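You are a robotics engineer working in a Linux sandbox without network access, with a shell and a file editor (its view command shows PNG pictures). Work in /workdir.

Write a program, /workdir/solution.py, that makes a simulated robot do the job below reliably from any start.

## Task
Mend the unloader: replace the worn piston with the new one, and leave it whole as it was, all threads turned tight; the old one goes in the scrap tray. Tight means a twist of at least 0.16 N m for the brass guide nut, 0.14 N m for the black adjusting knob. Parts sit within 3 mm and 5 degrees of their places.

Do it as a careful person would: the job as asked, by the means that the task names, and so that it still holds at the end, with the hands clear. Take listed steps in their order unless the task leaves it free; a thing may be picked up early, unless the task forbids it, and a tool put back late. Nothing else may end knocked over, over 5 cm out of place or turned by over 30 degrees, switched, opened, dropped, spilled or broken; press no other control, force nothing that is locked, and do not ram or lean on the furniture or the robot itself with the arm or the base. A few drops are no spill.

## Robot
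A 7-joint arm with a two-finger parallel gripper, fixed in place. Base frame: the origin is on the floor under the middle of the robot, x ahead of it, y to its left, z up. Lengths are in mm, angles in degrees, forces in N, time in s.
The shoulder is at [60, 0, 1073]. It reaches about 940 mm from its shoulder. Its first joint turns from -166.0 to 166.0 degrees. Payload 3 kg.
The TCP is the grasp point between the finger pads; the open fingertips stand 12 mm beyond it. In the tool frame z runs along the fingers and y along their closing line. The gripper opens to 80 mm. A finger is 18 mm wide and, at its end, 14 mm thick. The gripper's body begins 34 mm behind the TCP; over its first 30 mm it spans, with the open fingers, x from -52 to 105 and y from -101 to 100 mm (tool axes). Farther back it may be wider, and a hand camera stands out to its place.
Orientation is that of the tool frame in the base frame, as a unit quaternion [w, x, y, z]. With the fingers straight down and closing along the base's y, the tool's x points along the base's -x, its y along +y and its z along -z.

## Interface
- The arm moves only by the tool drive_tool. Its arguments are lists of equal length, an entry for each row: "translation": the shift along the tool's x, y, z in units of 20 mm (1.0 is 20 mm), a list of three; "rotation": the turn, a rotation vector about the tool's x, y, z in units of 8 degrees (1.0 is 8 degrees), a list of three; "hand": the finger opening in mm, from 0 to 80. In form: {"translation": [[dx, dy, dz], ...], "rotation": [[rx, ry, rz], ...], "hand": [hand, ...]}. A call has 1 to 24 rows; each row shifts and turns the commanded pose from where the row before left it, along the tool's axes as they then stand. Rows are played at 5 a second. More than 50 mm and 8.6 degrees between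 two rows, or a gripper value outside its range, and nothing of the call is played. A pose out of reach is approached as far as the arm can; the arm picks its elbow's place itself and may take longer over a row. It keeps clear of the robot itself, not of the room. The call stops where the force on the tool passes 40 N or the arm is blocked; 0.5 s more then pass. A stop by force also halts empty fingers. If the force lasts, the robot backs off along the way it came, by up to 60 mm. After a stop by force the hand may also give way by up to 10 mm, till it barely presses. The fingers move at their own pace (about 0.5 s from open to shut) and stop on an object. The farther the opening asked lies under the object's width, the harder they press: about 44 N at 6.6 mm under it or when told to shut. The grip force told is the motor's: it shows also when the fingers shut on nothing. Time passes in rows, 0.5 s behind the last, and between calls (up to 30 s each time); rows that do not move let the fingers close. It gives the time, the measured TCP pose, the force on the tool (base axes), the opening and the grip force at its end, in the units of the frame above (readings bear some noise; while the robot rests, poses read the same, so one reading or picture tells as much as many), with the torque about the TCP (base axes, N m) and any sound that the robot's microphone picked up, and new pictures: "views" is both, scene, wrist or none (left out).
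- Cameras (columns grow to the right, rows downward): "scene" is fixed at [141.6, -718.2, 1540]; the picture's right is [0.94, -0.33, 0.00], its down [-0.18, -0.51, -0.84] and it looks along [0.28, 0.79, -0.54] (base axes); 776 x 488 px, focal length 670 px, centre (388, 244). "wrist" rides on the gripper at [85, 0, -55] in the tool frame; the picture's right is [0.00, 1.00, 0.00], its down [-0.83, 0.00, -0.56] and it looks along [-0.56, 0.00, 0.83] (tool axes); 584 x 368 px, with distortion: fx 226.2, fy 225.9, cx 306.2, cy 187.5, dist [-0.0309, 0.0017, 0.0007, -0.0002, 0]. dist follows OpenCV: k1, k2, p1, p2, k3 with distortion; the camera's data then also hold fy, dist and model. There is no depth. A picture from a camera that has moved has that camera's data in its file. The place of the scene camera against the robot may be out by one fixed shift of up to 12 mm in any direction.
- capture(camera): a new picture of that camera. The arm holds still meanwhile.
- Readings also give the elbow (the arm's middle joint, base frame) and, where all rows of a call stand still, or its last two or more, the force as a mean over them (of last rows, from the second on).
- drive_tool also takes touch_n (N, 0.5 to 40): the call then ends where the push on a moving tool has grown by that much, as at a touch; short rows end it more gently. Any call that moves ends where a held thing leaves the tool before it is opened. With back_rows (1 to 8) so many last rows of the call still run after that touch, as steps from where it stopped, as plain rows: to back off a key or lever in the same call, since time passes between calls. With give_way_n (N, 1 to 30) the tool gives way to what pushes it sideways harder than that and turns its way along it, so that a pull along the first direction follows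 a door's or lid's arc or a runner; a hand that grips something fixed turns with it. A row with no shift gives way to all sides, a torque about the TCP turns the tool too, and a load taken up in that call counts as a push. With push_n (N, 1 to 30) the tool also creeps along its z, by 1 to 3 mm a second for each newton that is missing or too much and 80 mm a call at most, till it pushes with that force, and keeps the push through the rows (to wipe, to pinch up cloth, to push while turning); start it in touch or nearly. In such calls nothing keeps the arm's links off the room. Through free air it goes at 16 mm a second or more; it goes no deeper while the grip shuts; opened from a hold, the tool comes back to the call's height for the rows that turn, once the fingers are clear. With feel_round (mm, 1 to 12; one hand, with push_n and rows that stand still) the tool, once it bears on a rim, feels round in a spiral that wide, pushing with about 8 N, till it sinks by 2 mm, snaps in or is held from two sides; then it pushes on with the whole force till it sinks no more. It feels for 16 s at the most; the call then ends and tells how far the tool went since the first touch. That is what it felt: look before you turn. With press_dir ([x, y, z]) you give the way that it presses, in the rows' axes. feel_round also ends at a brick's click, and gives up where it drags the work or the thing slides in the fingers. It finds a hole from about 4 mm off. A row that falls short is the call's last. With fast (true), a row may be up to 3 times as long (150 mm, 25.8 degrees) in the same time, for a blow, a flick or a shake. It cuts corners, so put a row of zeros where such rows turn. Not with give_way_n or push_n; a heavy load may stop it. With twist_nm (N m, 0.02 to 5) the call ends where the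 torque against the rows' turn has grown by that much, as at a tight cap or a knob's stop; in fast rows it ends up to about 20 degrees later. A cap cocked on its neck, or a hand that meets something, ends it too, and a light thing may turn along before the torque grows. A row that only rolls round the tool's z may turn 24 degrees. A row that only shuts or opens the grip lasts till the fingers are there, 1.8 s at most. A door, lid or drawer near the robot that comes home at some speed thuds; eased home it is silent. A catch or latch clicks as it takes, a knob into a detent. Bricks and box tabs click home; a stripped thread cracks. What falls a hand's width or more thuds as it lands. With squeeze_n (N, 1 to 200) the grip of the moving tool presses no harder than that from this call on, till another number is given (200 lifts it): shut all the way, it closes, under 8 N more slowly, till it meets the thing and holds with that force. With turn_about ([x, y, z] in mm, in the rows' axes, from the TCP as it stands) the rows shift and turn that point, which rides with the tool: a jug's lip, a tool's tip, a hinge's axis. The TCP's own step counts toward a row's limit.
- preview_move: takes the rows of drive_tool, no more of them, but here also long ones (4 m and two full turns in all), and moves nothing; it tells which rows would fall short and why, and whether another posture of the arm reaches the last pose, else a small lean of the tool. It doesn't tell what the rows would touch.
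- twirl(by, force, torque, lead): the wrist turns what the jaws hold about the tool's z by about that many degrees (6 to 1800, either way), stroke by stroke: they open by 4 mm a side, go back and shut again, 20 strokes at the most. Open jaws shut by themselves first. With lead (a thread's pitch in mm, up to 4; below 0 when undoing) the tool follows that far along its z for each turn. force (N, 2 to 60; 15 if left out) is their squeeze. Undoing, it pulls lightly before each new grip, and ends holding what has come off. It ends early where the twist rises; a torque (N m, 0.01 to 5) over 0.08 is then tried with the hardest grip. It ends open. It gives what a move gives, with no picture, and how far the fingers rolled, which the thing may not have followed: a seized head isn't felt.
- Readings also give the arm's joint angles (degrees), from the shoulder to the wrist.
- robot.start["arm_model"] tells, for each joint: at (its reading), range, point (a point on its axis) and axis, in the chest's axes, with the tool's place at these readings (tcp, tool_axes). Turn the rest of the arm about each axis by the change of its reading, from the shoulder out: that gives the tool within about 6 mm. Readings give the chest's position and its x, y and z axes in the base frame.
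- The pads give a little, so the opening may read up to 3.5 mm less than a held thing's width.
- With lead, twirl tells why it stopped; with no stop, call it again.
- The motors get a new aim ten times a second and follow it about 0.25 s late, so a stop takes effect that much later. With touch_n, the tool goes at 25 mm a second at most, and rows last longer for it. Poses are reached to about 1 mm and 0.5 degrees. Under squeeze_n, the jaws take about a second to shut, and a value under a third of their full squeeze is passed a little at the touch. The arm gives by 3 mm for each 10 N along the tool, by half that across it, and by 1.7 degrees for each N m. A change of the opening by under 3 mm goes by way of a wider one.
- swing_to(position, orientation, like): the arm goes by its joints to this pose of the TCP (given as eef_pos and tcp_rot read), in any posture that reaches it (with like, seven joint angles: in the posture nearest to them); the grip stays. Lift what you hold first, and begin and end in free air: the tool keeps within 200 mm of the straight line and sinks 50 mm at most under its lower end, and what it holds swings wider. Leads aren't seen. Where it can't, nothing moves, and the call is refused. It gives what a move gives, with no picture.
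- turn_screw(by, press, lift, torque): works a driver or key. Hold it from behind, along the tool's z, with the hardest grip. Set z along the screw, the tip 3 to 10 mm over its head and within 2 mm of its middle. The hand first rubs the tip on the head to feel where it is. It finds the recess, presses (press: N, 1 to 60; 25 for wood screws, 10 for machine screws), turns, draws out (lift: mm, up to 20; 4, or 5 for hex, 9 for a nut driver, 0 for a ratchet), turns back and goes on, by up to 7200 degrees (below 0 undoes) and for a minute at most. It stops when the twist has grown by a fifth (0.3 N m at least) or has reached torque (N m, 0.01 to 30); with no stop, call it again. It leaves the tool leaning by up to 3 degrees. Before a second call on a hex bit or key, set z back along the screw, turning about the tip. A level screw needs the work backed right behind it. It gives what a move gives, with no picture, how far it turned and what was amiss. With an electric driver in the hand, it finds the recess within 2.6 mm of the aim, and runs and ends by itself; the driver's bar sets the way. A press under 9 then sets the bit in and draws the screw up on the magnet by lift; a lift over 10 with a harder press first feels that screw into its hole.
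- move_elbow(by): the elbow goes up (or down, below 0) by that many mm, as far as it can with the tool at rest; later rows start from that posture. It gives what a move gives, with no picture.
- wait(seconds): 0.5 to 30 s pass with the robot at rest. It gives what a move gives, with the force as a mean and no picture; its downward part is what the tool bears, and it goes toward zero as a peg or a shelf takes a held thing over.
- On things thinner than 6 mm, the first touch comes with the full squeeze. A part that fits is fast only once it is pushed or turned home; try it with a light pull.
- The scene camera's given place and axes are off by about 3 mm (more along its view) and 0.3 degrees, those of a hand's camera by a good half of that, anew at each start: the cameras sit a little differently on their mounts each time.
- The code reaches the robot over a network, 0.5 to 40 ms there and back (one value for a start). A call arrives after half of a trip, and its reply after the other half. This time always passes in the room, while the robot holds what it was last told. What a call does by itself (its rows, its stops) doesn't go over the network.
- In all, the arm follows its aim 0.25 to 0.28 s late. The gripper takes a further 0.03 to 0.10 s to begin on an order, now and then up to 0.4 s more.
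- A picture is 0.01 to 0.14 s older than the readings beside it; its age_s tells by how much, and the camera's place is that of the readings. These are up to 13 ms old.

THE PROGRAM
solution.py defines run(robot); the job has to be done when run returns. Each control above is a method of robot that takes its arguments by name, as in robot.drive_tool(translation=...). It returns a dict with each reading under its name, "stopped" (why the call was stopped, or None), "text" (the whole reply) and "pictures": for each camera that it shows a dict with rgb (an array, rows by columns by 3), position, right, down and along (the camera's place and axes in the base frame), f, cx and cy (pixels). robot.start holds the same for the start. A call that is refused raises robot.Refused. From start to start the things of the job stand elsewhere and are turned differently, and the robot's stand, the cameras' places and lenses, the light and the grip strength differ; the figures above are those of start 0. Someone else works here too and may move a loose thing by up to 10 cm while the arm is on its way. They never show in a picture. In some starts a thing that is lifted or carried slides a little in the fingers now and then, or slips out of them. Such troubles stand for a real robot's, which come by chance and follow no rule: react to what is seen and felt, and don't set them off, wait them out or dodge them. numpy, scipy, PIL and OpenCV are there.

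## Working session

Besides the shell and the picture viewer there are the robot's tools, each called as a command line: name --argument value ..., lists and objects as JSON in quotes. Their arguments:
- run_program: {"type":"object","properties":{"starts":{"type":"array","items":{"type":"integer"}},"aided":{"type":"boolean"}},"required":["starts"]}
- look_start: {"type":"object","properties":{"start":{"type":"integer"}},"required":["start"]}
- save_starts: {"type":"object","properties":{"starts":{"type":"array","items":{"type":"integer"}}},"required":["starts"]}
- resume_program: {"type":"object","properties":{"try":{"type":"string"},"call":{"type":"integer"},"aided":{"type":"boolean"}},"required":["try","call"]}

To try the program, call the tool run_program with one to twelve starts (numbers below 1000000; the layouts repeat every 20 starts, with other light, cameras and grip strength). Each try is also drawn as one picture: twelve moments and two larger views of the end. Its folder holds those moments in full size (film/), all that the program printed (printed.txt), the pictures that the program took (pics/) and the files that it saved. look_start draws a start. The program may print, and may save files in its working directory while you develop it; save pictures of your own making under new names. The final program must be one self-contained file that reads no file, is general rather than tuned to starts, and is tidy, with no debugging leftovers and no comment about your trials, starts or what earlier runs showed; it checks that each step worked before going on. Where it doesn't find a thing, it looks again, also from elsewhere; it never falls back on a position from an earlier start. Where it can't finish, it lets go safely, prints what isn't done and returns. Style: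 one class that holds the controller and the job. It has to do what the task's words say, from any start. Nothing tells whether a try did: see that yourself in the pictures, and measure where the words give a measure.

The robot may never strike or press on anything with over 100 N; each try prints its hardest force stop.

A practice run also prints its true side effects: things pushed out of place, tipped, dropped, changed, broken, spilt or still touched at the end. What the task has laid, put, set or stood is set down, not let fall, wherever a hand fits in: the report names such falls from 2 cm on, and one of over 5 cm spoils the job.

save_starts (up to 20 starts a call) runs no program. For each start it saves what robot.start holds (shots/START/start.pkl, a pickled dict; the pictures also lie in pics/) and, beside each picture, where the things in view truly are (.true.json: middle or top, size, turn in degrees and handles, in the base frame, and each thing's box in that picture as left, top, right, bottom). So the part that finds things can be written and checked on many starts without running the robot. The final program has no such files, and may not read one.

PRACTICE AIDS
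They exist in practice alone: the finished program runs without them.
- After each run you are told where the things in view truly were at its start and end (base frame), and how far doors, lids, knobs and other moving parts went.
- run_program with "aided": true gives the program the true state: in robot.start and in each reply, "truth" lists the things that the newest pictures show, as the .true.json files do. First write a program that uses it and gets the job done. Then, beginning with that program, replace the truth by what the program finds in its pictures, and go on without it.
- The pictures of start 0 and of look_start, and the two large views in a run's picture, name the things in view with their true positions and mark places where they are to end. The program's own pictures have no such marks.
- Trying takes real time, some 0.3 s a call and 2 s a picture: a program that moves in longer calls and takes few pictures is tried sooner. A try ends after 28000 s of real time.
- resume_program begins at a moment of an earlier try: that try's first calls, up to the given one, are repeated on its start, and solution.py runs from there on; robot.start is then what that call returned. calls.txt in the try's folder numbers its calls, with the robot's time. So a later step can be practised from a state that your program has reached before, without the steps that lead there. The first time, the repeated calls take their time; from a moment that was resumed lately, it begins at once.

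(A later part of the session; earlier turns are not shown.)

```bash
cd /workdir; cat src/0_head.py src/a_geom.py
```

```text
"""Mends an unloader valve: strips it, scraps the worn piston, fits the new one and screws it together.

Things are found by fitting the edges of their known shapes to the pictures. Every step begins by
looking for its part, so a part that was moved or has slipped is found, stood up and fetched again.
"""
import itertools
from types import SimpleNamespace as Record

import cv2
import numpy as np
from scipy.spatial.transform import Rotation

UP = np.array([0.0, 0.0, 1.0])


# ---------------------------------------------------------------- poses (4 x 4, mm and degrees)

def frame(position=(0, 0, 0), yaw=0.0, lean=0.0, spin=0.0):
    """A pose whose z axis leans from the upright toward the heading `yaw`."""
    pose = np.eye(4)
    pose[:3, :3] = Rotation.from_euler("ZYZ", [yaw, lean, spin], degrees=True).as_matrix()
    pose[:3, 3] = position
    return pose


def nudged(pose, step):
    """The pose shifted by step[:3] and turned about its origin by the rotation vector step[3:]."""
    pose = pose.copy()
    pose[:3, 3] += step[:3]
    pose[:3, :3] = Rotation.from_rotvec(step[3:], degrees=True).as_matrix() @ pose[:3, :3]
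    return pose


def outward(pose, points):
    return np.asarray(points, float) @ pose[:3, :3].T + pose[:3, 3]


def inward(pose, points):
    return (np.asarray(points, float) - pose[:3, 3]) @ pose[:3, :3]


def unit(vectors):
    return vectors / (np.linalg.norm(vectors, axis=-1, keepdims=True) + 1e-12)


def heading(vector):
    return float(np.degrees(np.arctan2(vector[1], vector[0])))


def leaning(pose):
    return float(np.degrees(np.arccos(np.clip(pose[2, 2], -1, 1))))


def swung(pose, direction):
    """The pose turned by the shortest way, of less than a right angle, till its z axis has that direction."""
    normal = np.cross(pose[:3, 2], unit(direction))
    return nudged(pose, [0, 0, 0, *(unit(normal) * np.degrees(np.arcsin(np.linalg.norm(normal))))])


def settled(pose):
    """The pose tipped to stand or to lie, whichever is nearer."""
    return swung(pose, pose[:3, 2] * (UP if abs(pose[2, 2]) > 0.7 else 1 - UP))


def wrapped(angle, period=360):
    return (angle + period / 2) % period - period / 2


def lattice(*axes):
    return np.array(list(itertools.product(*axes)), float)


# ---------------------------------------------------------------- shapes, as the edges they show

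def polygon(radius, sides=24, x=0.0, y=0.0):
    angles = np.arange(sides) * 2 * np.pi / sides
    return np.c_[x + radius * np.cos(angles), y + radius * np.sin(angles)]


def oblong(x0, x1, y0, y1):
    return np.array([[x0, y0], [x1, y0], [x1, y1], [x0, y1]], float)


def line(corners, face=UP, wall=0, spacing=4):
    """Edge samples (point, tangent, two face normals) along a line drawn on a face."""
    corners = np.array(corners, float)
    edges = []
    for a, b in zip(corners, corners[1:]):
        count = int(np.ceil(np.linalg.norm(b - a) / spacing))
        along = unit(b - a)
        for share in (np.arange(count) + 0.5) / count:
            edges.append([a + share * (b - a), along, face * np.ones(3), wall * np.cross(along, UP)])
    return Record(edges=np.array(edges), limb=np.zeros(len(edges), bool), hulls=[], corners=corners)


def rim(corners, z, face=UP, wall=1):
    """A level loop. With wall=0 it is a mark on the face; with face=0, a band round the wall."""
    return line([[x, y, z] for x, y in (*corners, corners[0])], face, wall)


def prism(corners, z0, z1):
    """A convex upright prism: its two rims, its limbs, and the half spaces that bound it."""
    sides = np.roll(corners, -1, axis=0) - corners
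    normals = unit(np.c_[sides[:, 1], -sides[:, 0], np.zeros(len(sides))])
    hull = np.r_[np.c_[normals, (normals[:, :2] * corners).sum(1)], [[0, 0, 1, z1], [0, 0, -1, -z0]]]
    count = int(np.ceil((z1 - z0) / 4))
    edges = [[[*corner, z0 + (z1 - z0) * (i + 0.5) / count], UP, before, after]
             for corner, before, after in zip(corners, np.roll(normals, 1, axis=0), normals)
             for i in range(count)]
    limbs = Record(edges=np.array(edges), limb=np.ones(len(edges), bool), hulls=[hull],
                   corners=np.zeros((0, 3)))
    return joined(limbs, rim(corners, z0, -UP), rim(corners, z1))


def joined(*shapes, screens=()):
    """One shape out of several. Screens hide what lies behind them but show no edges."""
    return Record(edges=np.concatenate([shape.edges for shape in shapes]),
                  limb=np.concatenate([shape.limb for shape in shapes]),
                  corners=np.concatenate([shape.corners for shape in shapes]),
                  hulls=[hull for shape in (*shapes, *screens) for hull in shape.hulls])


def clear_of(points, things, margin):
    """Whether the points keep the margin from all of the (shape, pose) things."""
    return all((inward(pose, points) @ hull[:, :3].T - hull[:, 3]).max(1).min() > margin
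               for shape, pose in things for hull in shape.hulls)


# ---------------------------------------------------------------- pictures

DIRECTIONS = 12


def camera_of(picture):
    return np.r_[np.column_stack([picture[key] for key in ("right", "down", "along", "position")]), [[0, 0, 0, 1]]]


def make_view(picture, camera, screens=()):
    """A picture as brightness, yellowness and redness, with its camera and what hides things."""
    rgb = cv2.GaussianBlur(np.asarray(picture["rgb"], np.float32), (0, 0), 0.7)
    rgb /= np.median(rgb[::4, ::4], axis=(0, 1)) + 1
    colour = rgb @ np.array([[1 / 3, 1 / 3, 1 / 3], [0.5, 0.5, -1], [1, -1, 0]], np.float32).T
    lens = (picture["f"], picture.get("fy", picture["f"]), picture["cx"], picture["cy"],
            *picture.get("dist", np.zeros(5)))
    return Record(colour=colour, camera=camera, lens=lens, screens=list(screens), maps={})


def project(view, points):
    fx, fy, cx, cy, k1, k2, p1, p2, k3 = view.lens
    seen = inward(view.camera, points)
    x, y = np.moveaxis(np.clip(seen[..., :2] / np.maximum(seen[..., 2:], 1), -2, 2), -1, 0)
    r = x * x + y * y
    bulge = 1 + r * (k1 + r * (k2 + r * k3))
    return np.stack([cx - 0.5 + fx * (x * bulge + 2 * p1 * x * y + p2 * (r + 2 * x * x)),
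                     cy - 0.5 + fy * (y * bulge + p1 * (r + 2 * y * y) + 2 * p2 * x * y)], -1)


def framed(view, pixels):
    return ((pixels > 2) & (pixels < np.array(view.colour.shape[1::-1]) - 3)).all(-1)


def sample(image, pixels):
    """The image's values at a two-dimensional array of pixels."""
    return cv2.remap(image, pixels.astype(np.float32), None, cv2.INTER_CUBIC,
                     borderMode=cv2.BORDER_REPLICATE)


def hidden(view, points, screens):
    """Which of the points lie behind one of the (shape, pose) screens."""
    behind = np.zeros(len(points), bool)
    for shape, pose in screens:
        start, eye = inward(pose, points), inward(pose, view.camera[:3, 3])
        for hull in shape.hulls:
            gap = hull[:, 3] - 0.1 - start @ hull[:, :3].T
            rate = (eye - start) @ hull[:, :3].T + 1e-9
            enters = np.where(rate < 0, gap / rate, 0).max(1)
            leaves = np.where(rate > 0, gap / rate, 1).min(1)
            behind |= enters < leaves
    return behind


def facing(view, shape, pose):
    """Indices of the shape's edge samples that are turned toward the camera."""
    sight = inward(pose, view.camera[:3, 3]) - shape.edges[:, :1]
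    first, second = (shape.edges[:, 2:] * sight).sum(2).T > 0
    return np.flatnonzero(np.where(shape.limb, first ^ second, first | second))


def outline(view, shape, pose, screens=()):
    """Indices of the shape's edge samples that the view shows, their pixels and normals."""
    shown = facing(view, shape, pose)
    points, tangents = shape.edges[shown, 0], shape.edges[shown, 1]
    placed = outward(pose, points)
    pixels = project(view, placed)
    along = unit(project(view, outward(pose, points + 0.1 * tangents)) - pixels)
    free = framed(view, pixels) & ~hidden(view, placed, [(shape, pose), *view.screens, *screens])
    return shown[free], pixels[free], along[free, ::-1] * [1, -1]


def nearest_edges(view, pixels, normals, reach):
    """How far along each normal the likeliest edge of the picture lies, and how clear it is."""
    steps = np.arange(-2 * reach - 1, 2 * reach + 1.01, 0.5)
    line = pixels[:, None] + steps[:, None] * normals[:, None]
    aside = (normals[:, ::-1] * [1, -1])[:, None]
    left, middle, right = (sample(view.colour, line + side * aside) for side in (-1, 0, 1))
    profile = (left + 2 * middle + right) / 4
    slope = np.linalg.norm(profile[:, 2:] - profile[:, :-2], axis=2)
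    skew = np.linalg.norm(right - left, axis=2)[:, 2:-2] / 2
    before, here, after = slope[:, :-2], slope[:, 1:-1], slope[:, 2:]
    strength = np.maximum(here - skew, 0) * ((here >= before) & (here > after))
    clarity = strength ** 2 / (strength ** 2 + 0.03 ** 2)
    shift = steps[2:-2] + 0.25 * (after - before) / np.maximum(2 * here - before - after, 1e-6)
    merit = clarity * strength ** 0.3 * np.exp(-0.5 * (steps[2:-2] / reach) ** 2)
    best = np.arange(len(pixels)), merit.argmax(1)
    return np.clip(shift[best], steps[0], steps[-1]), clarity[best]


def align(arrange, spread, reaches=(4, 3, 2, 1.5, 1, 1)):
    """Finds the parameters at which the edges of arrange(parameters) meet those of the pictures.

    arrange gives a list of (view, shape, pose, screens); spread is each parameter's likely size.
    Also gives the share of the outline that the pictures bear out.
    """
    spread = np.asarray(spread, float)
    values, match = np.zeros(len(spread)), 0.0
    for reach in reaches:
        varied = [arrange(values + step) for step in 0.01 * np.eye(len(values))]
        found = []
        for i, (view, shape, pose, screens) in enumerate(arrange(values)):
            shown, pixels, normals = outline(view, shape, pose, screens)
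            if len(shown) >= 8:
                moved = [project(case[i][0], outward(case[i][2], case[i][1].edges[shown, 0])) for case in varied]
                slopes = ((np.array(moved) - pixels) * normals).sum(2).T / 0.01
                found.append((slopes, *nearest_edges(view, pixels, normals, reach)))
        if not found:
            return values, 0.0
        slopes, shifts, clarity = (np.concatenate(column) for column in zip(*found))
        step = np.zeros(len(values))
        for width in (1.5 * reach, reach, 0.6 * reach):
            weights = clarity / (1 + ((shifts - slopes @ step) / width) ** 2) ** 2
            normal = (slopes.T * weights) @ slopes + np.diag(4 / spread ** 2)
            step = np.linalg.solve(normal, (slopes.T * weights) @ shifts - 4 * values / spread ** 2)
        values = values + step
        match = float(np.mean(clarity * np.exp(-0.5 * (shifts - slopes @ step) ** 2)))
    return values, match


def edge_maps(view, slack):
    """For each direction of an edge's normal: how plainly such an edge passes near each pixel."""
    if slack not in view.maps:
        gx, gy = (cv2.Sobel(view.colour, -1, *order) / 8 for order in ((1, 0), (0, 1)))
        angles = np.arange(DIRECTIONS, dtype=np.float32) * np.float32(np.pi / DIRECTIONS)
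        slopes = np.array([np.linalg.norm(gx * np.cos(a) + gy * np.sin(a), axis=2) for a in angles])
        ridges = np.maximum(slopes - np.roll(slopes, DIRECTIONS // 2, axis=0), 0) ** 2
        ridges /= cv2.dilate(slopes.max(0), np.ones((3, 3))) ** 2 + 0.03 ** 2
        disc = cv2.getStructuringElement(cv2.MORPH_ELLIPSE, (2 * slack + 1,) * 2)
        maps = np.array([cv2.blur(cv2.dilate(ridge, disc), (3, 3)) for ridge in ridges])
        view.maps[slack] = maps - 0.7 * maps.mean(0)
    return view.maps[slack]


def tinted(view, tint):
    """Mask of the pixels whose brightness, yellowness and redness lie within the tint's bounds."""
    if tint not in view.maps:
        shade = view.colour.copy()
        shade[..., 1:] /= shade[..., :1] + 0.05
        low, high = np.transpose(tint)
        view.maps[tint] = ((shade > low) & (shade < high)).all(2)
    return view.maps[tint]


def scan(view, shape, pose, shifts, slack, screens=()):
    """How well the view's edges and colours support the shape at each of the shifts from the pose."""
    shown, _, normals = outline(view, shape, pose, screens)
    if len(shown) < 15:
        return np.zeros(len(shifts))
    some = slice(None, None, len(shown) // 100 + 1)
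    points = shape.edges[shown[some], 0]
    inner = (points - shape.middle) * [0.8, 0.8, 0.95] + shape.middle
    angles = np.arctan2(normals[some, 1], normals[some, 0])
    bins = np.round(angles * DIRECTIONS / np.pi).astype(int) % DIRECTIONS
    pixels = project(view, outward(pose, [points, inner])[:, None] + shifts[:, None])
    inside = framed(view, pixels)
    x, y = np.moveaxis(np.round(pixels * inside[..., None]).astype(int), -1, 0)
    values = [edge_maps(view, slack)[bins, y[0], x[0]], tinted(view, shape.tint)[y[1], x[1]]]
    edges, tint = (values * inside).mean(2)
    return edges * np.minimum(1, tint / 0.4) * min(1, len(shown) / len(facing(view, shape, pose)) / 0.45)


def best_first(entries):
    return sorted(entries, key=lambda entry: -entry[0])


def ranked(views, shape, poses, shifts, slack, screens=(), earlier=()):
    """(support, pose) for each pose at its best shift, best first. What earlier views show is discounted."""
    found = []
    for pose in poses:
        support = np.mean([scan(view, shape, pose, shifts, slack, screens) for view in views], 0)
        for view in earlier:
            support -= np.maximum(scan(view, shape, pose, shifts, slack, screens), 0)
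        found.append((support.max(), nudged(pose, [*shifts[support.argmax()], 0, 0, 0])))
    return best_first(found)


def around(radius, step):
    steps = np.arange(-radius, radius + step / 2, step)
    return lattice(steps, steps, [0])


def refine(views, shape, pose, spread, screens=(), axes=np.eye(3)):
    """The pose fitted to the views, and its match.

    spread tells how far it may shift along and turn about each of the axes, and spin about its own.
    """
    free = np.flatnonzero(spread)
    middle = frame(shape.middle)

    def posed(values):
        step = np.zeros(7)
        step[free] = values
        moved = nudged(pose @ middle, np.r_[axes @ step[:3], axes @ step[3:6]])
        return moved @ frame(-shape.middle, step[6])

    values, match = align(lambda values: [(view, shape, posed(values), screens) for view in views],
                          np.take(spread, free))
    return posed(values), match


def search(view, shape, postures, mask, screens=(), earlier=()):
    """(support, pose) of the likeliest places on the bench whose middle the mask shows, best first."""
    mask = cv2.dilate(mask.astype(np.float32), np.ones((7, 7)))
    shifts, found = around(30, 3), []
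    for tile in lattice(range(-240, 241, 60), range(-480, 361, 60), [0]):
        here = []
        for pose in frame(tile) @ np.array(postures):
            pixels = project(view, outward(pose, shape.middle) + shifts)
            marked = framed(view, pixels) & (sample(mask, pixels[None])[0] > 0.5)
            if marked.any():
                here += ranked([view], shape, [pose], shifts[marked], 1, screens, earlier)
        found += [entry for entry in best_first(here)[:2] if clear_of(outward(entry[1], [shape.middle]), screens, -8)]
    fitted = [refine([view], shape, pose, [8, 8, 0, 0, 0, 10, 0], screens)[0] for _, pose in best_first(found)[:8]]
    return ranked([view], shape, fitted, around(0, 1), 1, screens, earlier)


def changed(view, earlier):
    """Mask of what differs between two views from one place."""
    return cv2.blur(np.linalg.norm(view.colour - earlier.colour, axis=2), (3, 3)) > 0.15


def cluttered(view, spots):
    """Which spots of the bench the view shows to have something on them."""
    contrast = cv2.morphologyEx(cv2.blur(view.colour, (3, 3)), cv2.MORPH_GRADIENT, np.ones((5, 5)))
    pixels = project(view, np.asarray(spots)[:, None] + around(30, 2))
    return (np.linalg.norm(sample(contrast, pixels), axis=2) > 0.2).any(1)
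```

```bash
cd /workdir; cat src/b_shapes.py src/c_hand.py
```

```text
# ---------------------------------------------------------------- the things (z from each one's foot)

def thing(shape, tint, **facts):
    low, high = shape.corners.min(0), shape.corners.max(0)
    return Record(**vars(shape), middle=(low + high) / 2, tint=tint, **facts)


def ring(radius, hole, z0, z1):
    return joined(prism(polygon(radius), z0, z1), rim(polygon(hole, 16), z1, wall=0),
                  rim(polygon(hole, 16), z0, -UP, wall=0))


def knob_shape():
    lobes = polygon(1, 32) * (25.9 + 1.5 * np.cos(np.arange(32) * np.pi / 2))[:, None]
    head = prism(lobes, 52, 76.3)
    head.hulls = prism(polygon(26.9, 8), 52, 76.3).hulls
    head.edges = head.edges[head.edges[:, 0, 2] > 52]
    head.limb = np.ones(len(head.edges), bool)
    bands = [rim(polygon(24), z, face=0) for z in (7.5, 12.6)]
    return joined(prism(polygon(23.7), 0, 54), head, *bands, rim(polygon(19.5), 0, -UP, wall=0))


def valve_shape():
    bolts = [rim(polygon(6, 12, x, y), 11.5) for x, y in lattice((-41.1, 41.1), (-51, 51))]
    body = [prism(oblong(-51, 51, -61, 61), 0, 7), prism(oblong(-30, 30, -28, 28), 0, 30),
            prism(oblong(-22, 22, -24, 24), 0, 55), prism(oblong(-14, 14, -50, 50), 20, 48),
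            prism(polygon(19), 0, 71)]
    return joined(rim(oblong(-51.6, 51.6, -61.8, 61.8), 7.2), *bolts,
                  rim(oblong(-50.9, -36.4, -38.3, 38.3), 7.2, wall=0), screens=body)


def tray_shape():
    walls = [oblong(-68, -64, -58, 58), oblong(64, 68, -58, 58), oblong(-68, 68, -58, -54), oblong(-68, 68, 54, 58)]
    tray = prism(oblong(-68.5, 68.5, -58.3, 58.3), 0, 30)
    tray.hulls = joined(*[prism(wall, 0, 30) for wall in walls]).hulls
    return tray


def leaflet_shape():
    border = line([[0, -210, 320], [0, -210, 0], [0, 210, 0], [0, 210, 320]], np.array([-1, 0, 0]))
    return joined(border, screens=[prism(oblong(0, 150, -210, 210), -100, 320)])


def nut_shape():
    return joined(prism(polygon(17.4, 6), 9, 22.6), prism(polygon(11.8), 0.3, 9.5),
                  rim(polygon(6.5, 16), 22.6, wall=0), rim(polygon(6.5, 16), 0.3, -UP, wall=0))


def finger_shape():
    lines = ([[-9, 17.5, -23.8], [-9, 8.05, -5.95], [9, 8.05, -5.95]],
             [[9, 9.4, -5], [9, 9.4, 9.5], [9, 14.4, 9.5], [9, 14.4, -5]],
             [[9, 16.6, -7.1], [9, 27, -23]])
    return joined(*[line(corners, np.array([1, 0, -1]), spacing=1.5) for corners in lines])


def part(shape, tint, seat, length, width, grip, waist, squeeze, flats=0, reversible=False):
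    """A loose part. Its foot sits at `seat` in the valve; it is held at `grip` upright, else at `waist`.

    A threaded part has a flat every `flats` degrees, and one faces the fingers at the yaw `flat_yaw`.
    """
    shape = Record(**{**vars(shape), "corners": np.r_[shape.corners, [0 * UP, length * UP]]})
    return thing(shape, tint, seat=frame(seat * UP), width=width, grip=grip, waist=waist, squeeze=squeeze,
                 flats=flats, flat_yaw=flats / 2 - 90, reversible=reversible)


ANY = (-9, 9)
WHITE = ((1.1, 9), (-0.25, 0.05), (-0.2, 0.02))
PAPER = ((1.1, 9), (-0.25, 0.15), (-0.2, 0.1))
BLACK = ((0, 0.8), (-0.4, -0.03), (-0.2, 0.1))
STEEL = ((0.9, 9), (-0.25, 0.1), (-0.3, 0.1))
BROWN = ((0, 1.3), (-0.08, 0.35), (0.06, 0.5))
BRASS = (ANY, (0.14, 9), (0.03, 0.4))
SLATE = (ANY, (-0.6, -0.1), (-9, -0.08))
BLUE = (ANY, (-9, -0.5), ANY)
RED = (ANY, ANY, (0.5, 9))

COLLAR = ring(12.6, 6.8, 0.6, 10.5)
SPRING = ring(11, 8, 2, 26.7)
PISTON = joined(prism(polygon(12.1), 0.6, 20.7), prism(polygon(6, 16), 20.7, 90.5))
FINGER = finger_shape()
FINGER_BULK = joined(prism(oblong(-10, 10, 0, 16), -9, 10.5), prism(oblong(-11, 11, 8, 24), -18, -6),
                     prism(oblong(-12, 12, 12, 28), -45, -14))
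THINGS = {
    "valve": thing(valve_shape(), SLATE),
    "leaflet": thing(leaflet_shape(), PAPER),
    "tray": thing(tray_shape(), RED),
    "holder": thing(joined(prism(oblong(-26, 26, -26, 26), 0, 18), rim(polygon(13.3), 18, wall=0)), WHITE),
    "knob": part(knob_shape(), BLACK, seat=62, length=79, width=51, grip=66, waist=66, squeeze=35, flats=45),
    "collar": part(COLLAR, WHITE, seat=117, length=11, width=25, grip=15, waist=6, squeeze=25, reversible=True),
    "spring": part(SPRING, BLUE, seat=89, length=28, width=22, grip=17, waist=18, squeeze=25, reversible=True),
    "nut": part(nut_shape(), BRASS, seat=66, length=23, width=30, grip=29, waist=18, squeeze=35, flats=60),
    "worn piston": part(PISTON, BROWN, seat=40, length=92, width=12, grip=74, waist=60, squeeze=40),
    "new piston": part(PISTON, STEEL, seat=40, length=92, width=12, grip=74, waist=60, squeeze=40),
}
VALVE, KNOB = THINGS["valve"], THINGS["knob"]


def rested(shape, pose):
    """The pose shifted so that the shape rests on the bench with its middle over the origin."""
    x, y, _ = outward(pose, shape.middle)
    return frame([-x, -y, -outward(pose, shape.corners)[:, 2].min()]) @ pose


def postures(shape):
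    """The ways in which a part can stand or lie on the bench."""
    leans = (0,) if shape.reversible else (0, 180)
    standing = [frame(yaw=yaw, lean=lean) for lean in leans for yaw in range(0, shape.flats or 1, 15)]
    lying = [frame(yaw=yaw, lean=90, spin=shape.flats / 2) for yaw in range(0, 180 * len(leans), 10)]
    return [rested(shape, pose) for pose in standing + lying]


def on_valve(pose):
    return np.hypot(*pose[:2, 3]) < 5 and leaning(pose) < 10


def spot_valve(view, heights):
    """(support, pose) of the plate with the knob over it, tried at each blue patch and bench height."""
    density = cv2.GaussianBlur(tinted(view, VALVE.tint).astype(np.float32), (0, 0), 14)
    rows, columns = np.nonzero((density == cv2.dilate(density, np.ones((31, 31)))) & (density > 0.08))
    fx, fy, cx, cy = view.lens[:4]
    eye = view.camera[:3, 3]
    found = []
    for i in np.argsort(-density[rows, columns])[:16]:
        ray = view.camera[:3, :3] @ [(columns[i] - cx) / fx, (rows[i] - cy) / fy, 1]
        poses = [frame(eye + ray * (z - eye[2]) / min(ray[2], -0.1), yaw)
                 for z in heights for yaw in range(-45, 46, 15)]
        for _, pose in ranked([view], VALVE, poses, around(54, 6), 2)[:2]:
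            pose, _ = refine([view], VALVE, pose, [30, 30, 30, 0, 0, 10, 0], [(KNOB, pose @ KNOB.seat)])
            below = scan(view, VALVE, pose, around(0, 1), 1, [(KNOB, pose @ KNOB.seat)])[0]
            above = ranked([view], KNOB, [pose @ KNOB.seat], around(3, 3), 1)[0][0]
            found.append((below * min(1, 0.3 + above / 0.25), pose))
    return max(found, key=lambda entry: entry[0], default=(0, None))


# ---------------------------------------------------------------- the hand

def hand_pose(station):
    """The tool's pose at a station: x, y, z, yaw, and a tilt that lifts the camera."""
    return frame(station[:3], station[3], 180 + station[4])


def station_of(pose):
    yaw = wrapped(heading(pose[:3, 1]) - 160) + 70
    return np.array([*pose[:3, 3], yaw, np.degrees(np.arcsin(pose[2, 0]))])


def raised(station, height):
    return np.add(station, [0, 0, height, 0, 0])


def path(start, goal, pace, rate):
    """Tool poses from one station to another, at most `pace` mm and `rate` degrees apart."""
    way = np.subtract(goal, start)
    count = int(max(np.linalg.norm(way[:3]) / pace, np.linalg.norm(way[3:]) / rate)) + 2
    return np.array([hand_pose(station) for station in np.linspace(start, goal, count)])


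def rows_along(poses, opening):
    steps = np.linalg.inv(poses[:-1]) @ poses[1:]
    turns = Rotation.from_matrix(steps[:, :3, :3]).as_rotvec(degrees=True)
    return dict(translation=(steps[:, :3, 3] / 20).round(6).tolist(), rotation=(turns / 8).round(6).tolist(),
                hand=[float(opening)] * len(steps))


def cloud(*spans, spacing=9):
    return lattice(*[np.linspace(low, high, (high - low) // spacing + 2) for low, high in spans])


FINGER_POINTS = np.concatenate([cloud((-9, 9), (0, 14), (-7, 12)), cloud((-10, 10), (8, 27), (-34, -18))])
BODY_POINTS = np.concatenate([
    cloud((-21, 21), (-101, 101), (-50, -34)), cloud((-32, 32), (-101, 101), (-100, -60), spacing=14),
    cloud((-54, -30), (-30, 30), (-80, -41)), cloud((78, 100), (-15, 15), (-60, -44)),
    cloud((30, 115), (-15, 15), (-90, -60)), cloud((-60, 60), (-60, 60), (-300, -110), spacing=24)])


def hand_points(opening):
    finger = FINGER_POINTS + [0, opening / 2, 0]
    return np.concatenate([finger, finger * [1, -1, 1], BODY_POINTS])


def squared(shape, grasp):
    """A part's pose in the tool's frame once the closing fingers have centred it and turned it square to them."""
    axis = grasp[:3, 2]
    by_its_ends = abs(axis[1]) > 0.7
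    pivot = shape.middle if by_its_ends else UP * inward(grasp, [0, 0, 0])[2]
    pose = swung(grasp @ frame(pivot), axis * ([0, 1, 0] if by_its_ends else [1, 0, 1]))
    pose[1, 3] = 0
    return pose @ frame(-pivot)
```

```bash
cd /workdir; sed -n 1,330p src/d_job.py
```

```text
# ---------------------------------------------------------------- the job

SHOULDER, EASY_REACH = (60, 0, 1073), 770
BENCH_HEIGHTS = range(560, 961, 50)
OVERVIEW = (-90, -40, 280, 0, 0)
LOOKOUTS = ((-130, -40, 250, 0, 0), (-130, -260, 250, 0, 0), (50, -80, 230, 90, 0),
            (0, 20, 230, 170, 0), (-130, 150, 250, 0, 0))
BENCH_SPOTS = lattice((-120, -150), range(-340, 121, 20), [0])
TRAY_SPOTS = lattice((0, -25, 25), (0, -20, 20), [4])
FEELING = np.concatenate([[[0, 0]], polygon(1, 6), polygon(2, 10), polygon(3, 12)])
THREAD_ANGLE, THREAD_DEPTH = 1080, 4.5
TIGHT_NM = 0.25
ATTEMPTS = 10


class UnloaderRepair:
    """Drives the arm and mends the valve. A step that goes wrong raises RuntimeError and is tried again.

    Once the valve is found, all places are in its frame: the origin is on the bench under its
    axis, and x points away from its label.
    """

    def __init__(self, robot):
        self.robot = robot
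        self.reply = robot.start
        self.origin = np.eye(4)
        self.aim = self.tool
        self.mount = np.linalg.inv(self.tool) @ camera_of(robot.start["pictures"]["wrist"])
        self.opening = 80
        self.held = None
        self.grasp = np.eye(4)
        self.places = {}
        self.first_views = []
        self.spots = BENCH_SPOTS
        self.engaged = {"knob": THREAD_ANGLE, "nut": THREAD_ANGLE}
        self.stroke_starts = {}
        self.fitted = set()

    # ------------------------------------------------------------ moving

    @property
    def tool(self):
        w, x, y, z = self.reply["tcp_rot"]
        pose = frame(self.reply["eef_pos"])
        pose[:3, :3] = Rotation.from_quat([x, y, z, w]).as_matrix()
        return np.linalg.inv(self.origin) @ pose

    @property
    def station(self):
        return station_of(self.aim)

    def rebase(self, pose):
        self.origin = self.origin @ pose
        self.aim = np.linalg.inv(pose) @ self.aim

    def drive(self, poses, **options):
        """Plays tool poses as rows, and tells whether all were played. Notices when the held part is lost."""
        self.reply = self.robot.drive_tool(**rows_along(np.array([self.aim, *poses]), self.opening), **options)
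        fell_short = "out of reach" in self.reply["text"]
        if fell_short or "now the measured one" in self.reply["text"]:
            self.aim = self.tool
        else:
            self.track_aim(poses[-1], height_known=not self.reply["stopped"] and "push_n" not in options)
        if self.held and (self.reply["finger_force"] < 3 or not self.grips(self.held)):
            name, self.held = self.held, None
            self.reply = self.robot.wait(seconds=3)
            raise RuntimeError(f"the {name} slipped out of the fingers")
        return not (self.reply["stopped"] or fell_short)

    def track_aim(self, asked, height_known):
        """Keeps track of the commanded pose, which the readings only scatter round."""
        give = np.array(self.reply["force"]) @ self.origin[:3, :3] * [0.15, 0.15, 0.3]
        turn = Rotation.from_matrix(self.tool[:3, :3] @ asked[:3, :3].T).as_rotvec(degrees=True)
        error = np.r_[self.tool[:3, 3] - give - asked[:3, 3], turn]
        scatter = abs(error) < [6, 6, 6 * height_known, 1.5, 1.5, 1.5]
        self.aim = nudged(asked, np.where(scatter, error.clip(-1.5, 1.5) * np.repeat([0.12, 0.05], 3), error))

    def move(self, goal, pace=40, rate=8, **options):
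        """Goes straight to a station, and tells whether it got there."""
        poses = path(self.station, goal, pace, rate)
        return all(self.drive(batch, **options) for batch in np.array_split(poses, (len(poses) + 23) // 24))

    def reaches(self, goal):
        poses = np.array([self.aim, *path(self.station, goal, 100, 15)])
        return "short" not in self.robot.preview_move(**rows_along(poses, self.opening))["text"]

    def load_points(self):
        """The hand and what it holds, in the tool's frame."""
        if not self.held:
            return hand_points(self.opening)
        shape = THINGS[self.held]
        return np.r_[hand_points(shape.width + 20), outward(self.grasp, shape.corners)]

    def travel(self, goal):
        """Rises over everything on the bench, then goes across to above the goal."""
        start = self.station
        skyline = max([94] + [outward(pose, shape.corners)[:, 2].max() for shape, pose in self.others("leaflet")])
        hang = max(pose[2, 3] - outward(pose, self.load_points())[:, 2].min() for pose in path(start, goal, 500, 15))
        level = skyline + 12 + hang
        gently = dict(pace=5, touch_n=10)
        remote = max(np.hypot(*start[:2]), np.hypot(*goal[:2])) > 370
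        rising = gently if self.held or remote else dict(pace=25)
        crossing = gently if remote else dict(pace=15 if self.held else 40)
        if start[2] < level - 2 and not self.move(raised(start, level - start[2]), **rising):
            raise RuntimeError("the hand is caught on its way up")
        if not self.move(raised(goal, max(level - goal[2], 0)), **crossing):
            raise RuntimeError("the hand's way is blocked")

    def lower(self, goal, creep=8):
        """Comes down to a station, the last `creep` mm slowly, till it touches. Gives the height left."""
        if self.station[2] < goal[2] + creep or self.move(raised(goal, creep), pace=5, touch_n=4):
            self.move(goal, pace=1.5, touch_n=4)
        return self.tool[2, 3] - goal[2]

    def open_fingers(self, opening):
        self.held, self.opening = None, min(opening, 80)
        self.drive([self.aim])

    def grips(self, name):
        return 0.4 < self.reply["gripper_width"] / THINGS[name].width < 1.4

    def close_fingers(self, name):
        self.opening = 0
        self.drive([self.aim] * 2, squeeze_n=THINGS[name].squeeze)
        if not self.grips(name):
            raise RuntimeError(f"the fingers missed the {name}")

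    # ------------------------------------------------------------ looking

    def look(self):
        self.drive([self.aim], views="wrist")
        finger = frame([0, self.reply["gripper_width"] / 2, 0])
        screens = [(FINGER_BULK, self.tool @ np.diag([1, side, 1, 1]) @ finger) for side in (1, -1)]
        return make_view(self.reply["pictures"]["wrist"], self.tool @ self.mount, screens)

    def look_from(self, station):
        """Looks with open fingers from above a station, or from as near to it as the arm reaches."""
        arm = station[:2] - inward(self.origin, SHOULDER)[:2]
        self.travel([*(station[:2] - unit(arm) * max(np.linalg.norm(arm) - EASY_REACH, 0)), *station[2:]])
        if not self.held and self.opening < 80:
            self.open_fingers(80)
        return self.look()

    def others(self, name):
        """(shape, pose) of what is known to stand on the bench, but for the named thing."""
        return [(THINGS[other], pose) for other, pose in self.places.items() if other not in (name, self.held)]

    def room_views(self):
        scene = self.robot.start["pictures"]["scene"]
        height = self.station[2]
        yield make_view(scene, camera_of(scene))
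        for y in (400, 200, 0, -200, -400):
            yield self.look_from([350, y, height, 0, 0])

    def find_valve(self):
        for view in self.room_views():
            support, pose = spot_valve(view, BENCH_HEIGHTS)
            if support > 0.2:
                x, y, z = outward(pose, OVERVIEW[:3])
                view = self.look_from([x, y, max(z, self.station[2]), heading(pose[:, 0]), 0])
                support, pose = spot_valve(view, pose[2, 3] + np.array([-50, 0, 50]))
                if support > 0.35:
                    self.rebase(pose)
                    self.places = {name: THINGS[name].seat for name in ("knob", "collar", "spring", "nut", "worn piston")}
                    self.places["valve"] = np.eye(4)
                    return True
        raise RuntimeError("the valve is not to be seen")

    def calibrate(self):
        """Fits the valve's place and the camera's seat on the hand together, to views from all round."""
        stations = [OVERVIEW] + [(0, 0, 178, yaw, 0) for yaw in (-22.5, 67.5, 157.5)]
        views = [self.look_from(station) for station in stations]

        def arrange(values):
            valve = frame(values[:3], values[3])
            knob = valve @ KNOB.seat @ frame(yaw=values[4])
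            items = []
            for view in views:
                seated = Record(**{**vars(view), "camera": view.camera @ nudged(np.eye(4), values[5:]), "screens": []})
                items += [(seated, VALVE, valve, [(KNOB, knob), *view.screens]), (seated, KNOB, knob, view.screens)]
                items += [(seated, FINGER, pose, []) for _, pose in view.screens]
            return items

        values, match = align(arrange, [10, 10, 10, 5, 10, 3, 3, 5, 0.3, 0.3, 0.3], (6, 5, 4, 3, 2, 2, 1.5, 1, 1))
        self.rebase(frame(values[:3], values[3]))
        self.mount = self.mount @ nudged(np.eye(4), values[5:])
        return match > 0.6

    def survey(self):
        """Notes how the bench looks before any part is on it, and finds what stands there."""
        self.first_views = [self.look_from(station) for station in LOOKOUTS]
        slopes = [frame([130, 0, 0], yaw, 35) for yaw in range(-20, 21, 2)]
        shifts = lattice(range(-70, 71, 3), range(-200, 201, 5), [0])
        support, pose = ranked(self.first_views[:1], THINGS["leaflet"], slopes, shifts, 2)[0]
        if support > 0.3:
            self.places["leaflet"] = pose
        self.places["tray"] = next(self.candidates("tray"))
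        for pose in self.candidates("holder"):
            if self.sight("new piston", pose @ frame(4 * UP), self.look_from([*pose[:3, 3], 0, 0])):
                self.places["holder"] = pose
                return True

    def candidates(self, name):
        """The poses at which the tray or the holder seems to stand, from one lookout after another."""
        shape, turns = THINGS[name], [frame(yaw=yaw) for yaw in range(0, 180, 6)]
        for station in LOOKOUTS:
            view = self.look_from(station)
            found = search(view, shape, turns, tinted(view, shape.tint), self.others(name))
            yield from (pose for support, pose in found if support > 0.38)
        raise RuntimeError(f"the {name} is not to be seen")

    def sight(self, name, pose, view):
        """Tells whether the view shows the thing near that pose, and if so notes its exact place."""
        shape, screens, stacked = THINGS[name], self.others(name), on_valve(pose)
        spins = [pose @ frame(yaw=spin) for spin in ((0, 15, 30, -15) if name in self.engaged else (0,))]
        if stacked:
            shifts, spread = lattice([0], [0], np.arange(-3, 9) + shape.seat[2, 3] - pose[2, 3]), [0.1, 0.1, 3]
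        else:
            shifts, spread = around(12, 1.5), [4, 4, 0]
        _, pose = ranked([view], shape, spins, shifts, 1, screens)[0]
        pose, _ = refine([view], shape, pose, [*spread, 0, 0, 10, 0], screens)
        support = scan(view, shape, pose, around(0, 1), 1, screens)[0]
        mirror_like = stacked and shape.tint is STEEL
        if support < (0.1 if mirror_like else 0.22):
            return False
        self.places[name] = pose
        return True

    def locate(self, name):
        """Finds a part: where it was last, on the valve, or wherever the bench has changed."""
        shape = THINGS[name]
        for yaw, pose in itertools.product((0, 60), (self.places[name], shape.seat)):
            if self.sight(name, pose, self.look_from([*outward(pose, shape.middle), yaw, 0])):
                return self.places[name]
        for station, earlier in zip(LOOKOUTS, self.first_views):
            view = self.look_from(station)
            mask = tinted(view, shape.tint) & changed(view, earlier)
            for support, pose in search(view, shape, postures(shape), mask, self.others(name), [earlier])[:1]:
                if support > 0.15 and self.study(name, outward(pose, shape.middle), view):
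                    return self.places[name]
        raise RuntimeError(f"the {name} is not to be seen")

    def study(self, name, point, glimpse):
        """Looks from three sides at a part glimpsed near a point, to tell how it stands or lies."""
        shape, screens = THINGS[name], self.others(name)
        x, y, _ = point
        views = [self.look_from([min(x, 90), y, 0, yaw, 0]) for yaw in (130, 45, -40)]
        ray = glimpse.camera[:3, 3] - point
        shifts = np.concatenate([around(8, 2) + ray * height / ray[2] for height in range(0, 60, 4)])
        fits = []
        for _, pose in ranked(views, shape, frame([x, y, 0]) @ postures(shape), shifts, 2, screens)[:8]:
            fits.append(refine(views, shape, pose, [5, 5, 5, 20, 20, 20, 20], screens)[0])
        support, pose = ranked(views, shape, fits, around(0, 1), 1, screens)[0]
        if support < 0.22:
            return False
        if shape.reversible and pose[:3, 2] @ [-1, 0.5, 2] < 0:
            pose = pose @ frame(2 * shape.middle, lean=180)
        if leaning(pose) < 6:
            pose = frame(outward(pose, shape.middle) - shape.middle, heading(pose[:, 0]))
        self.places[name] = pose
        return True

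    def has_slid(self, view):
        """Tells whether the held part has moved in the fingers, and if so notes how it is held now."""
        shape, axes, expected = THINGS[self.held], self.tool[:3, :3], self.tool @ self.grasp
        leanings = [self.tool @ frame(lean=lean) @ self.grasp for lean in range(-24, 25, 3)]
        shifts = lattice(range(-10, 11), [0], range(-6, 17)) @ axes.T
        starts = (expected, ranked([view], shape, leanings, shifts, 1)[0][1])
        fits = [refine([view], shape, start, [3, 0.3, 3, 0, 6, 0, 0], axes=axes) for start in starts]
        pose, match = fits[fits[1][1] > fits[0][1] + 0.1]
        drift = np.linalg.inv(expected) @ pose
        if match < 0.4 or (leaning(drift) < 4 and np.linalg.norm(drift[:3, 3] * [1, 1, 0.5]) < 1.4):
            return False
        self.grasp = np.linalg.inv(self.tool) @ pose
        return True

    # ------------------------------------------------------------ picking up and setting down

    def plan_grasp(self, name):
        """The station and opening that leave a part straightest in the hand, of those that have room."""
        shape, pose = THINGS[name], self.places[name]
        axis, floor = pose[:3, 2], max(outward(pose, shape.corners)[:, 2].min(), 0)
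        point = outward(pose, UP * (shape.grip if leaning(pose) < 6 else shape.waist))
        if abs(axis[2]) < 0.98:
            first, step = heading(axis), 15
        else:
            first, step = (heading(pose[:, 0]) + shape.flat_yaw, shape.flats) if shape.flats else (0, 15)
        options = []
        for turn, tilt, room in lattice(range(0, 360, step), range(-30, 46, 15), (20, 8)):
            yaw = wrapped(first + turn - 70) + 70
            hand = hand_pose([*point, yaw, tilt])
            slant, skew = np.degrees(np.arccos(np.clip([-hand[:3, 2] @ axis, hand[:3, 1] @ axis], -1, 1)))
            if -50 < yaw < 185 and abs(wrapped(skew, 90)) < 32:
                cost = slant + 0.2 * abs(tilt) + 2 * abs(wrapped(skew, 90)) + 0.05 * abs(yaw) - room
                options.append((-cost, yaw, tilt, shape.width + room))
        for _, yaw, tilt, opening in best_first(options):
            station = np.array([*point, yaw, tilt])
            points = outward(hand_pose(station), hand_points(opening))
            lift = max(floor + 1.5 - points[:, 2].min(), 0)
            if clear_of(points + lift * UP, self.others(None), 1.5) and self.reaches(raised(station, lift)):
                return raised(station, lift), opening
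        raise RuntimeError(f"the hand has no room at the {name}")

    def pick_up(self, name):
        shape = THINGS[name]
        if on_valve(self.places[name]):
            return self.pick_off_valve(name)
        station, opening = self.plan_grasp(name)
        self.travel(station)
        self.open_fingers(opening)
        top = outward(self.places[name], shape.corners)[:, 2].max()
        for height, creep in ((top + 26 - station[2], 0), (0, 8)):
            if self.lower(raised(station, height), creep) > 3:
                raise RuntimeError(f"something is in the way of the {name}")
            before = self.places[name]
            if not self.sight(name, before, self.look()):
                raise RuntimeError(f"the {name} is no longer where it was")
            station[:2] += (outward(self.places[name], shape.middle) - outward(before, shape.middle))[:2]
        if self.reply["force"][2] > 2 or np.linalg.norm(station - self.station) > 1.5:
            self.move([*station[:2], self.station[2] + 0.5, *station[3:]], pace=2, touch_n=4)
        grasp = np.linalg.inv(self.tool) @ self.places[name]
        self.close_fingers(name)
        self.held, self.grasp = name, squared(shape, grasp)

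    def pick_off_valve(self, name):
        shape, pose = THINGS[name], self.places[name]
        yaw = (heading(pose[:, 0]) + shape.flat_yaw + 45) % shape.flats - 45 if shape.flats else 0
        station = [0, 0, shape.seat[2, 3] + shape.grip, yaw, 0]
```

```bash
cd /workdir; sed -n 330,700p src/d_job.py
```

```text
        station = [0, 0, shape.seat[2, 3] + shape.grip, yaw, 0]
        self.travel(station)
        self.open_fingers(shape.width + 20)
        if self.lower(station, 10) > 6:
            raise RuntimeError(f"something is in the way of the {name}")
        self.fitted.discard(name)
        if shape.flats:
            self.stroke_starts[name] = np.array([0, 0, self.tool[2, 3] + 1, yaw, 0])
            self.unscrew(name)
        else:
            self.close_fingers(name)
            self.held, self.grasp = name, np.linalg.inv(self.tool) @ shape.seat

    def placing(self, spot, yaw, tilt):
        """The station at which the held part rests on a spot."""
        hand = rested(THINGS[self.held], hand_pose([0, 0, 0, yaw, tilt]) @ self.grasp) @ np.linalg.inv(self.grasp)
        return np.array([*(hand[:3, 3] + spot), yaw, tilt])

    def plan_set_down(self):
        """The spot and station that leave the held part nearest to upright, of those that have room."""
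        scrap = self.held == "worn piston"
        spots = outward(self.places["tray"], TRAY_SPOTS) if scrap else self.spots
        home = spots[0] if scrap else [BENCH_SPOTS[0, 0], 0, 0]
        options = []
        for yaw, tilt in lattice(range(-45, 181, 45), range(-50, 51, 5)):
            station = self.placing([0, 0, 0], yaw, tilt)
            points = outward(hand_pose(station), self.load_points())
            pose = hand_pose(station) @ self.grasp
            askew = abs(wrapped(leaning(pose), 90))
            if askew < 22 and points[:, 2].min() > -3:
                cost = 20 * (leaning(pose) + askew) + abs(tilt) + 5 * abs(yaw) + 600 * pose[0, 2]
                options += [(-cost - abs(spot - home) @ [4, 1, 0], spot, station, points) for spot in spots]
        for _, spot, station, points in best_first(options):
            station = station + [*spot, 0, 0]
            if clear_of(points + spot, self.others(None), 4 if scrap else 20) and self.reaches(station):
                return spot, station
        raise RuntimeError(f"there is no room to set the {self.held} down")

    def spot_is_free(self, spot, view):
        if self.held == "worn piston":
            if self.sight("tray", self.places["tray"], view):
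                return True
            self.places["tray"] = next(self.candidates("tray"))
        elif not cluttered(view, [spot])[0]:
            return True
        self.spots = self.spots[np.linalg.norm(self.spots - spot, axis=1) > 35]
        return False

    def set_down(self):
        """Sets the held part down: the worn piston in the tray, any other on a bare spot of the bench."""
        name = self.held
        spot, station = self.plan_set_down()
        self.travel(station)
        view = self.look()
        if self.has_slid(view) or not self.spot_is_free(spot, view):
            return
        if not 2 < self.lower(raised(station, -10), 16) < 18:
            self.spots = self.spots[np.linalg.norm(self.spots - spot, axis=1) > 35]
            raise RuntimeError(f"the {name} does not come to rest where it should")
        self.places[name] = frame(spot) @ rested(THINGS[name], settled(self.tool @ self.grasp))
        self.open_fingers(THINGS[name].width + 20)

    def insert(self):
        """Lowers the held part to its seat or thread, feeling round wherever it catches on a rim."""
        shape = THINGS[self.held]
        yaw = self.stroke_starts[self.held][3] + 180 if shape.flats else 0
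        self.travel([0, 0, 0, yaw, 0])
        self.has_slid(self.look())
        tilt = np.degrees(np.arctan2(self.grasp[0, 2], -self.grasp[2, 2]))
        depth, slack = (THREAD_DEPTH, 4) if shape.flats else (0, 2.5)
        for x, y in FEELING:
            goal = self.placing([x, y, shape.seat[2, 3] + depth - 4], yaw, tilt)
            self.move([*goal[:2], self.station[2] + 2, yaw, tilt], pace=3)
            if self.lower(goal, 120) < 4 + slack:
                return
        raise RuntimeError(f"the {self.held} does not go in")

    # ------------------------------------------------------------ threads

    def turn(self, angle, rise, rate, **options):
        """Turns the hand about the valve's axis, and tells whether nothing stopped it."""
        station = self.station
        return self.move([*outward(frame(rise * UP, angle), station[:3]), station[3] + angle, 0], rate=rate, **options)

    def regrip(self, name, turn):
        """Takes hold of a threaded part anew, at that angle from where its strokes begin."""
        if not self.opening:
            self.open_fingers(THINGS[name].width + 15)
        goal = self.stroke_starts[name] + [0, 0, 0, turn, 0]
        self.move([*goal[:3], self.station[3], 0], pace=3)
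        self.move([*self.station[:3], *goal[3:]], rate=22)
        self.close_fingers(name)

    def comes_free(self, name):
        """Pulls lightly on a threaded part, and holds it from then on if it follows."""
        shape, start = THINGS[name], self.station
        foot = frame([0, 0, shape.seat[2, 3] + THREAD_DEPTH], start[3] - shape.flat_yaw)
        grasp = np.linalg.inv(self.tool) @ foot
        if any(self.move(raised(start, 7), pace=1.5, touch_n=8) for _ in range(2)):
            self.held, self.grasp, self.engaged[name] = name, grasp, 0
        else:
            self.move(start)
        return self.held == name

    def unscrew(self, name):
        first = self.stroke_starts[name][3]
        self.regrip(name, 0)
        while self.engaged[name] > 0 or not self.comes_free(name):
            if self.engaged[name] < -THREAD_ANGLE:
                raise RuntimeError(f"the {name} does not come off")
            if self.station[3] > first + 175:
                self.regrip(name, self.station[3] - first - 180)
            angle = min(self.engaged[name] - 20, 180)
            if angle > 0:
                self.turn(angle, angle * THREAD_DEPTH / THREAD_ANGLE, 21)
            else:
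                angle = 25
                self.turn(angle, 1.5, 2.5, twist_nm=0.25)
            self.engaged[name] -= angle

    def screw_on(self, name):
        first = self.stroke_starts[name][3]
        self.held = None
        if abs(self.station[4]) > 0.5 or np.hypot(*self.station[:2]) > 1.5:
            self.regrip(name, 180)
        self.turn(-180, 0, 16, push_n=5, twist_nm=TIGHT_NM)
        self.engaged[name] = first + 180 - self.station[3]
        if self.comes_free(name):
            raise RuntimeError(f"the {name}'s thread has not caught")
        stops = 0
        while stops < 2:
            if self.engaged[name] > THREAD_ANGLE + 360:
                raise RuntimeError(f"the {name} does not come tight")
            if self.station[3] < first + (5 if self.engaged[name] < THREAD_ANGLE - 90 else -10):
                self.regrip(name, self.station[3] - first + 180)
            yaw = self.station[3]
            angle = min(THREAD_ANGLE - 30 - self.engaged[name], yaw - first)
            if angle > 4 and not stops:
                free = self.turn(-angle, -angle * THREAD_DEPTH / THREAD_ANGLE, 21, twist_nm=TIGHT_NM)
            else:
                free = self.turn(-14, 0, 0.7, twist_nm=TIGHT_NM)
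            self.engaged[name] += yaw - self.station[3]
            stops = 0 if free else stops + 1
        if self.engaged[name] < THREAD_ANGLE - 120:
            raise RuntimeError(f"the {name} jams before it is home")

    # ------------------------------------------------------------ the steps

    def take_off(self, name):
        """Tells whether the part stands on the bench, or if worn is in the tray; if not, takes it there."""
        pose = self.locate(name)
        corners = outward(pose, THINGS[name].corners)
        if name == "worn piston":
            done = (abs(inward(self.places["tray"], corners)[:, :2]) < [68, 58]).all()
        else:
            done = leaning(pose) < 6 and corners[:, 2].min() < 2.5
        if not done:
            self.pick_up(name)
        return done

    def put_on(self, name):
        """Tells whether the part is seen to sit in the valve after being fitted; if not, fits it."""
        shape, pose = THINGS[name], self.locate(name)
        if name in self.fitted and on_valve(pose) and pose[2, 3] < shape.seat[2, 3] + 3:
            return True
        self.pick_up(name)
        if leaning(self.grasp) > 174:
            self.insert()
            self.places[name] = shape.seat
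            if shape.flats:
                self.screw_on(name)
            self.open_fingers(shape.width + 20)
            self.fitted.add(name)
        return False

    def let_go(self):
        if not self.opening:
            self.open_fingers(self.reply["gripper_width"] + 15)

    def persist(self, step, *arguments):
        """Repeats a step till it finds its work done. What is left in the hand is set down first."""
        for _ in range(ATTEMPTS):
            try:
                if self.held:
                    self.set_down()
                if not self.held:
                    self.let_go()
                    if step(*arguments):
                        return True
            except (RuntimeError, self.robot.Refused) as setback:
                print(f"Setback: {setback}")
        return False

    def withdraw(self):
        self.travel(OVERVIEW if self.places else self.station)
        return True

    def mend(self):
        steps = [("find the valve", self.find_valve), ("measure its place", self.calibrate),
                 ("find the tray and the new piston", self.survey)]
        steps += [(f"take off the {name}", self.take_off, name)
                  for name in ("knob", "collar", "spring", "nut", "worn piston")]
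        steps += [(f"fit the {name}", self.put_on, name) for name in ("new piston", "nut", "spring", "collar", "knob")]
        steps += [("see that the worn piston is in the tray", self.take_off, "worn piston")]
        while steps and self.persist(*steps[0][1:]):
            steps.pop(0)
        if not self.persist(self.withdraw) and self.held:
            self.lower([*self.station[:2], 0, *self.station[3:]])
            self.let_go()
            self.persist(self.withdraw)
        print("Not done: " + "; ".join(step[0] for step in steps) if steps else "The unloader is mended.")


def run(robot):
    UnloaderRepair(robot).mend()
```

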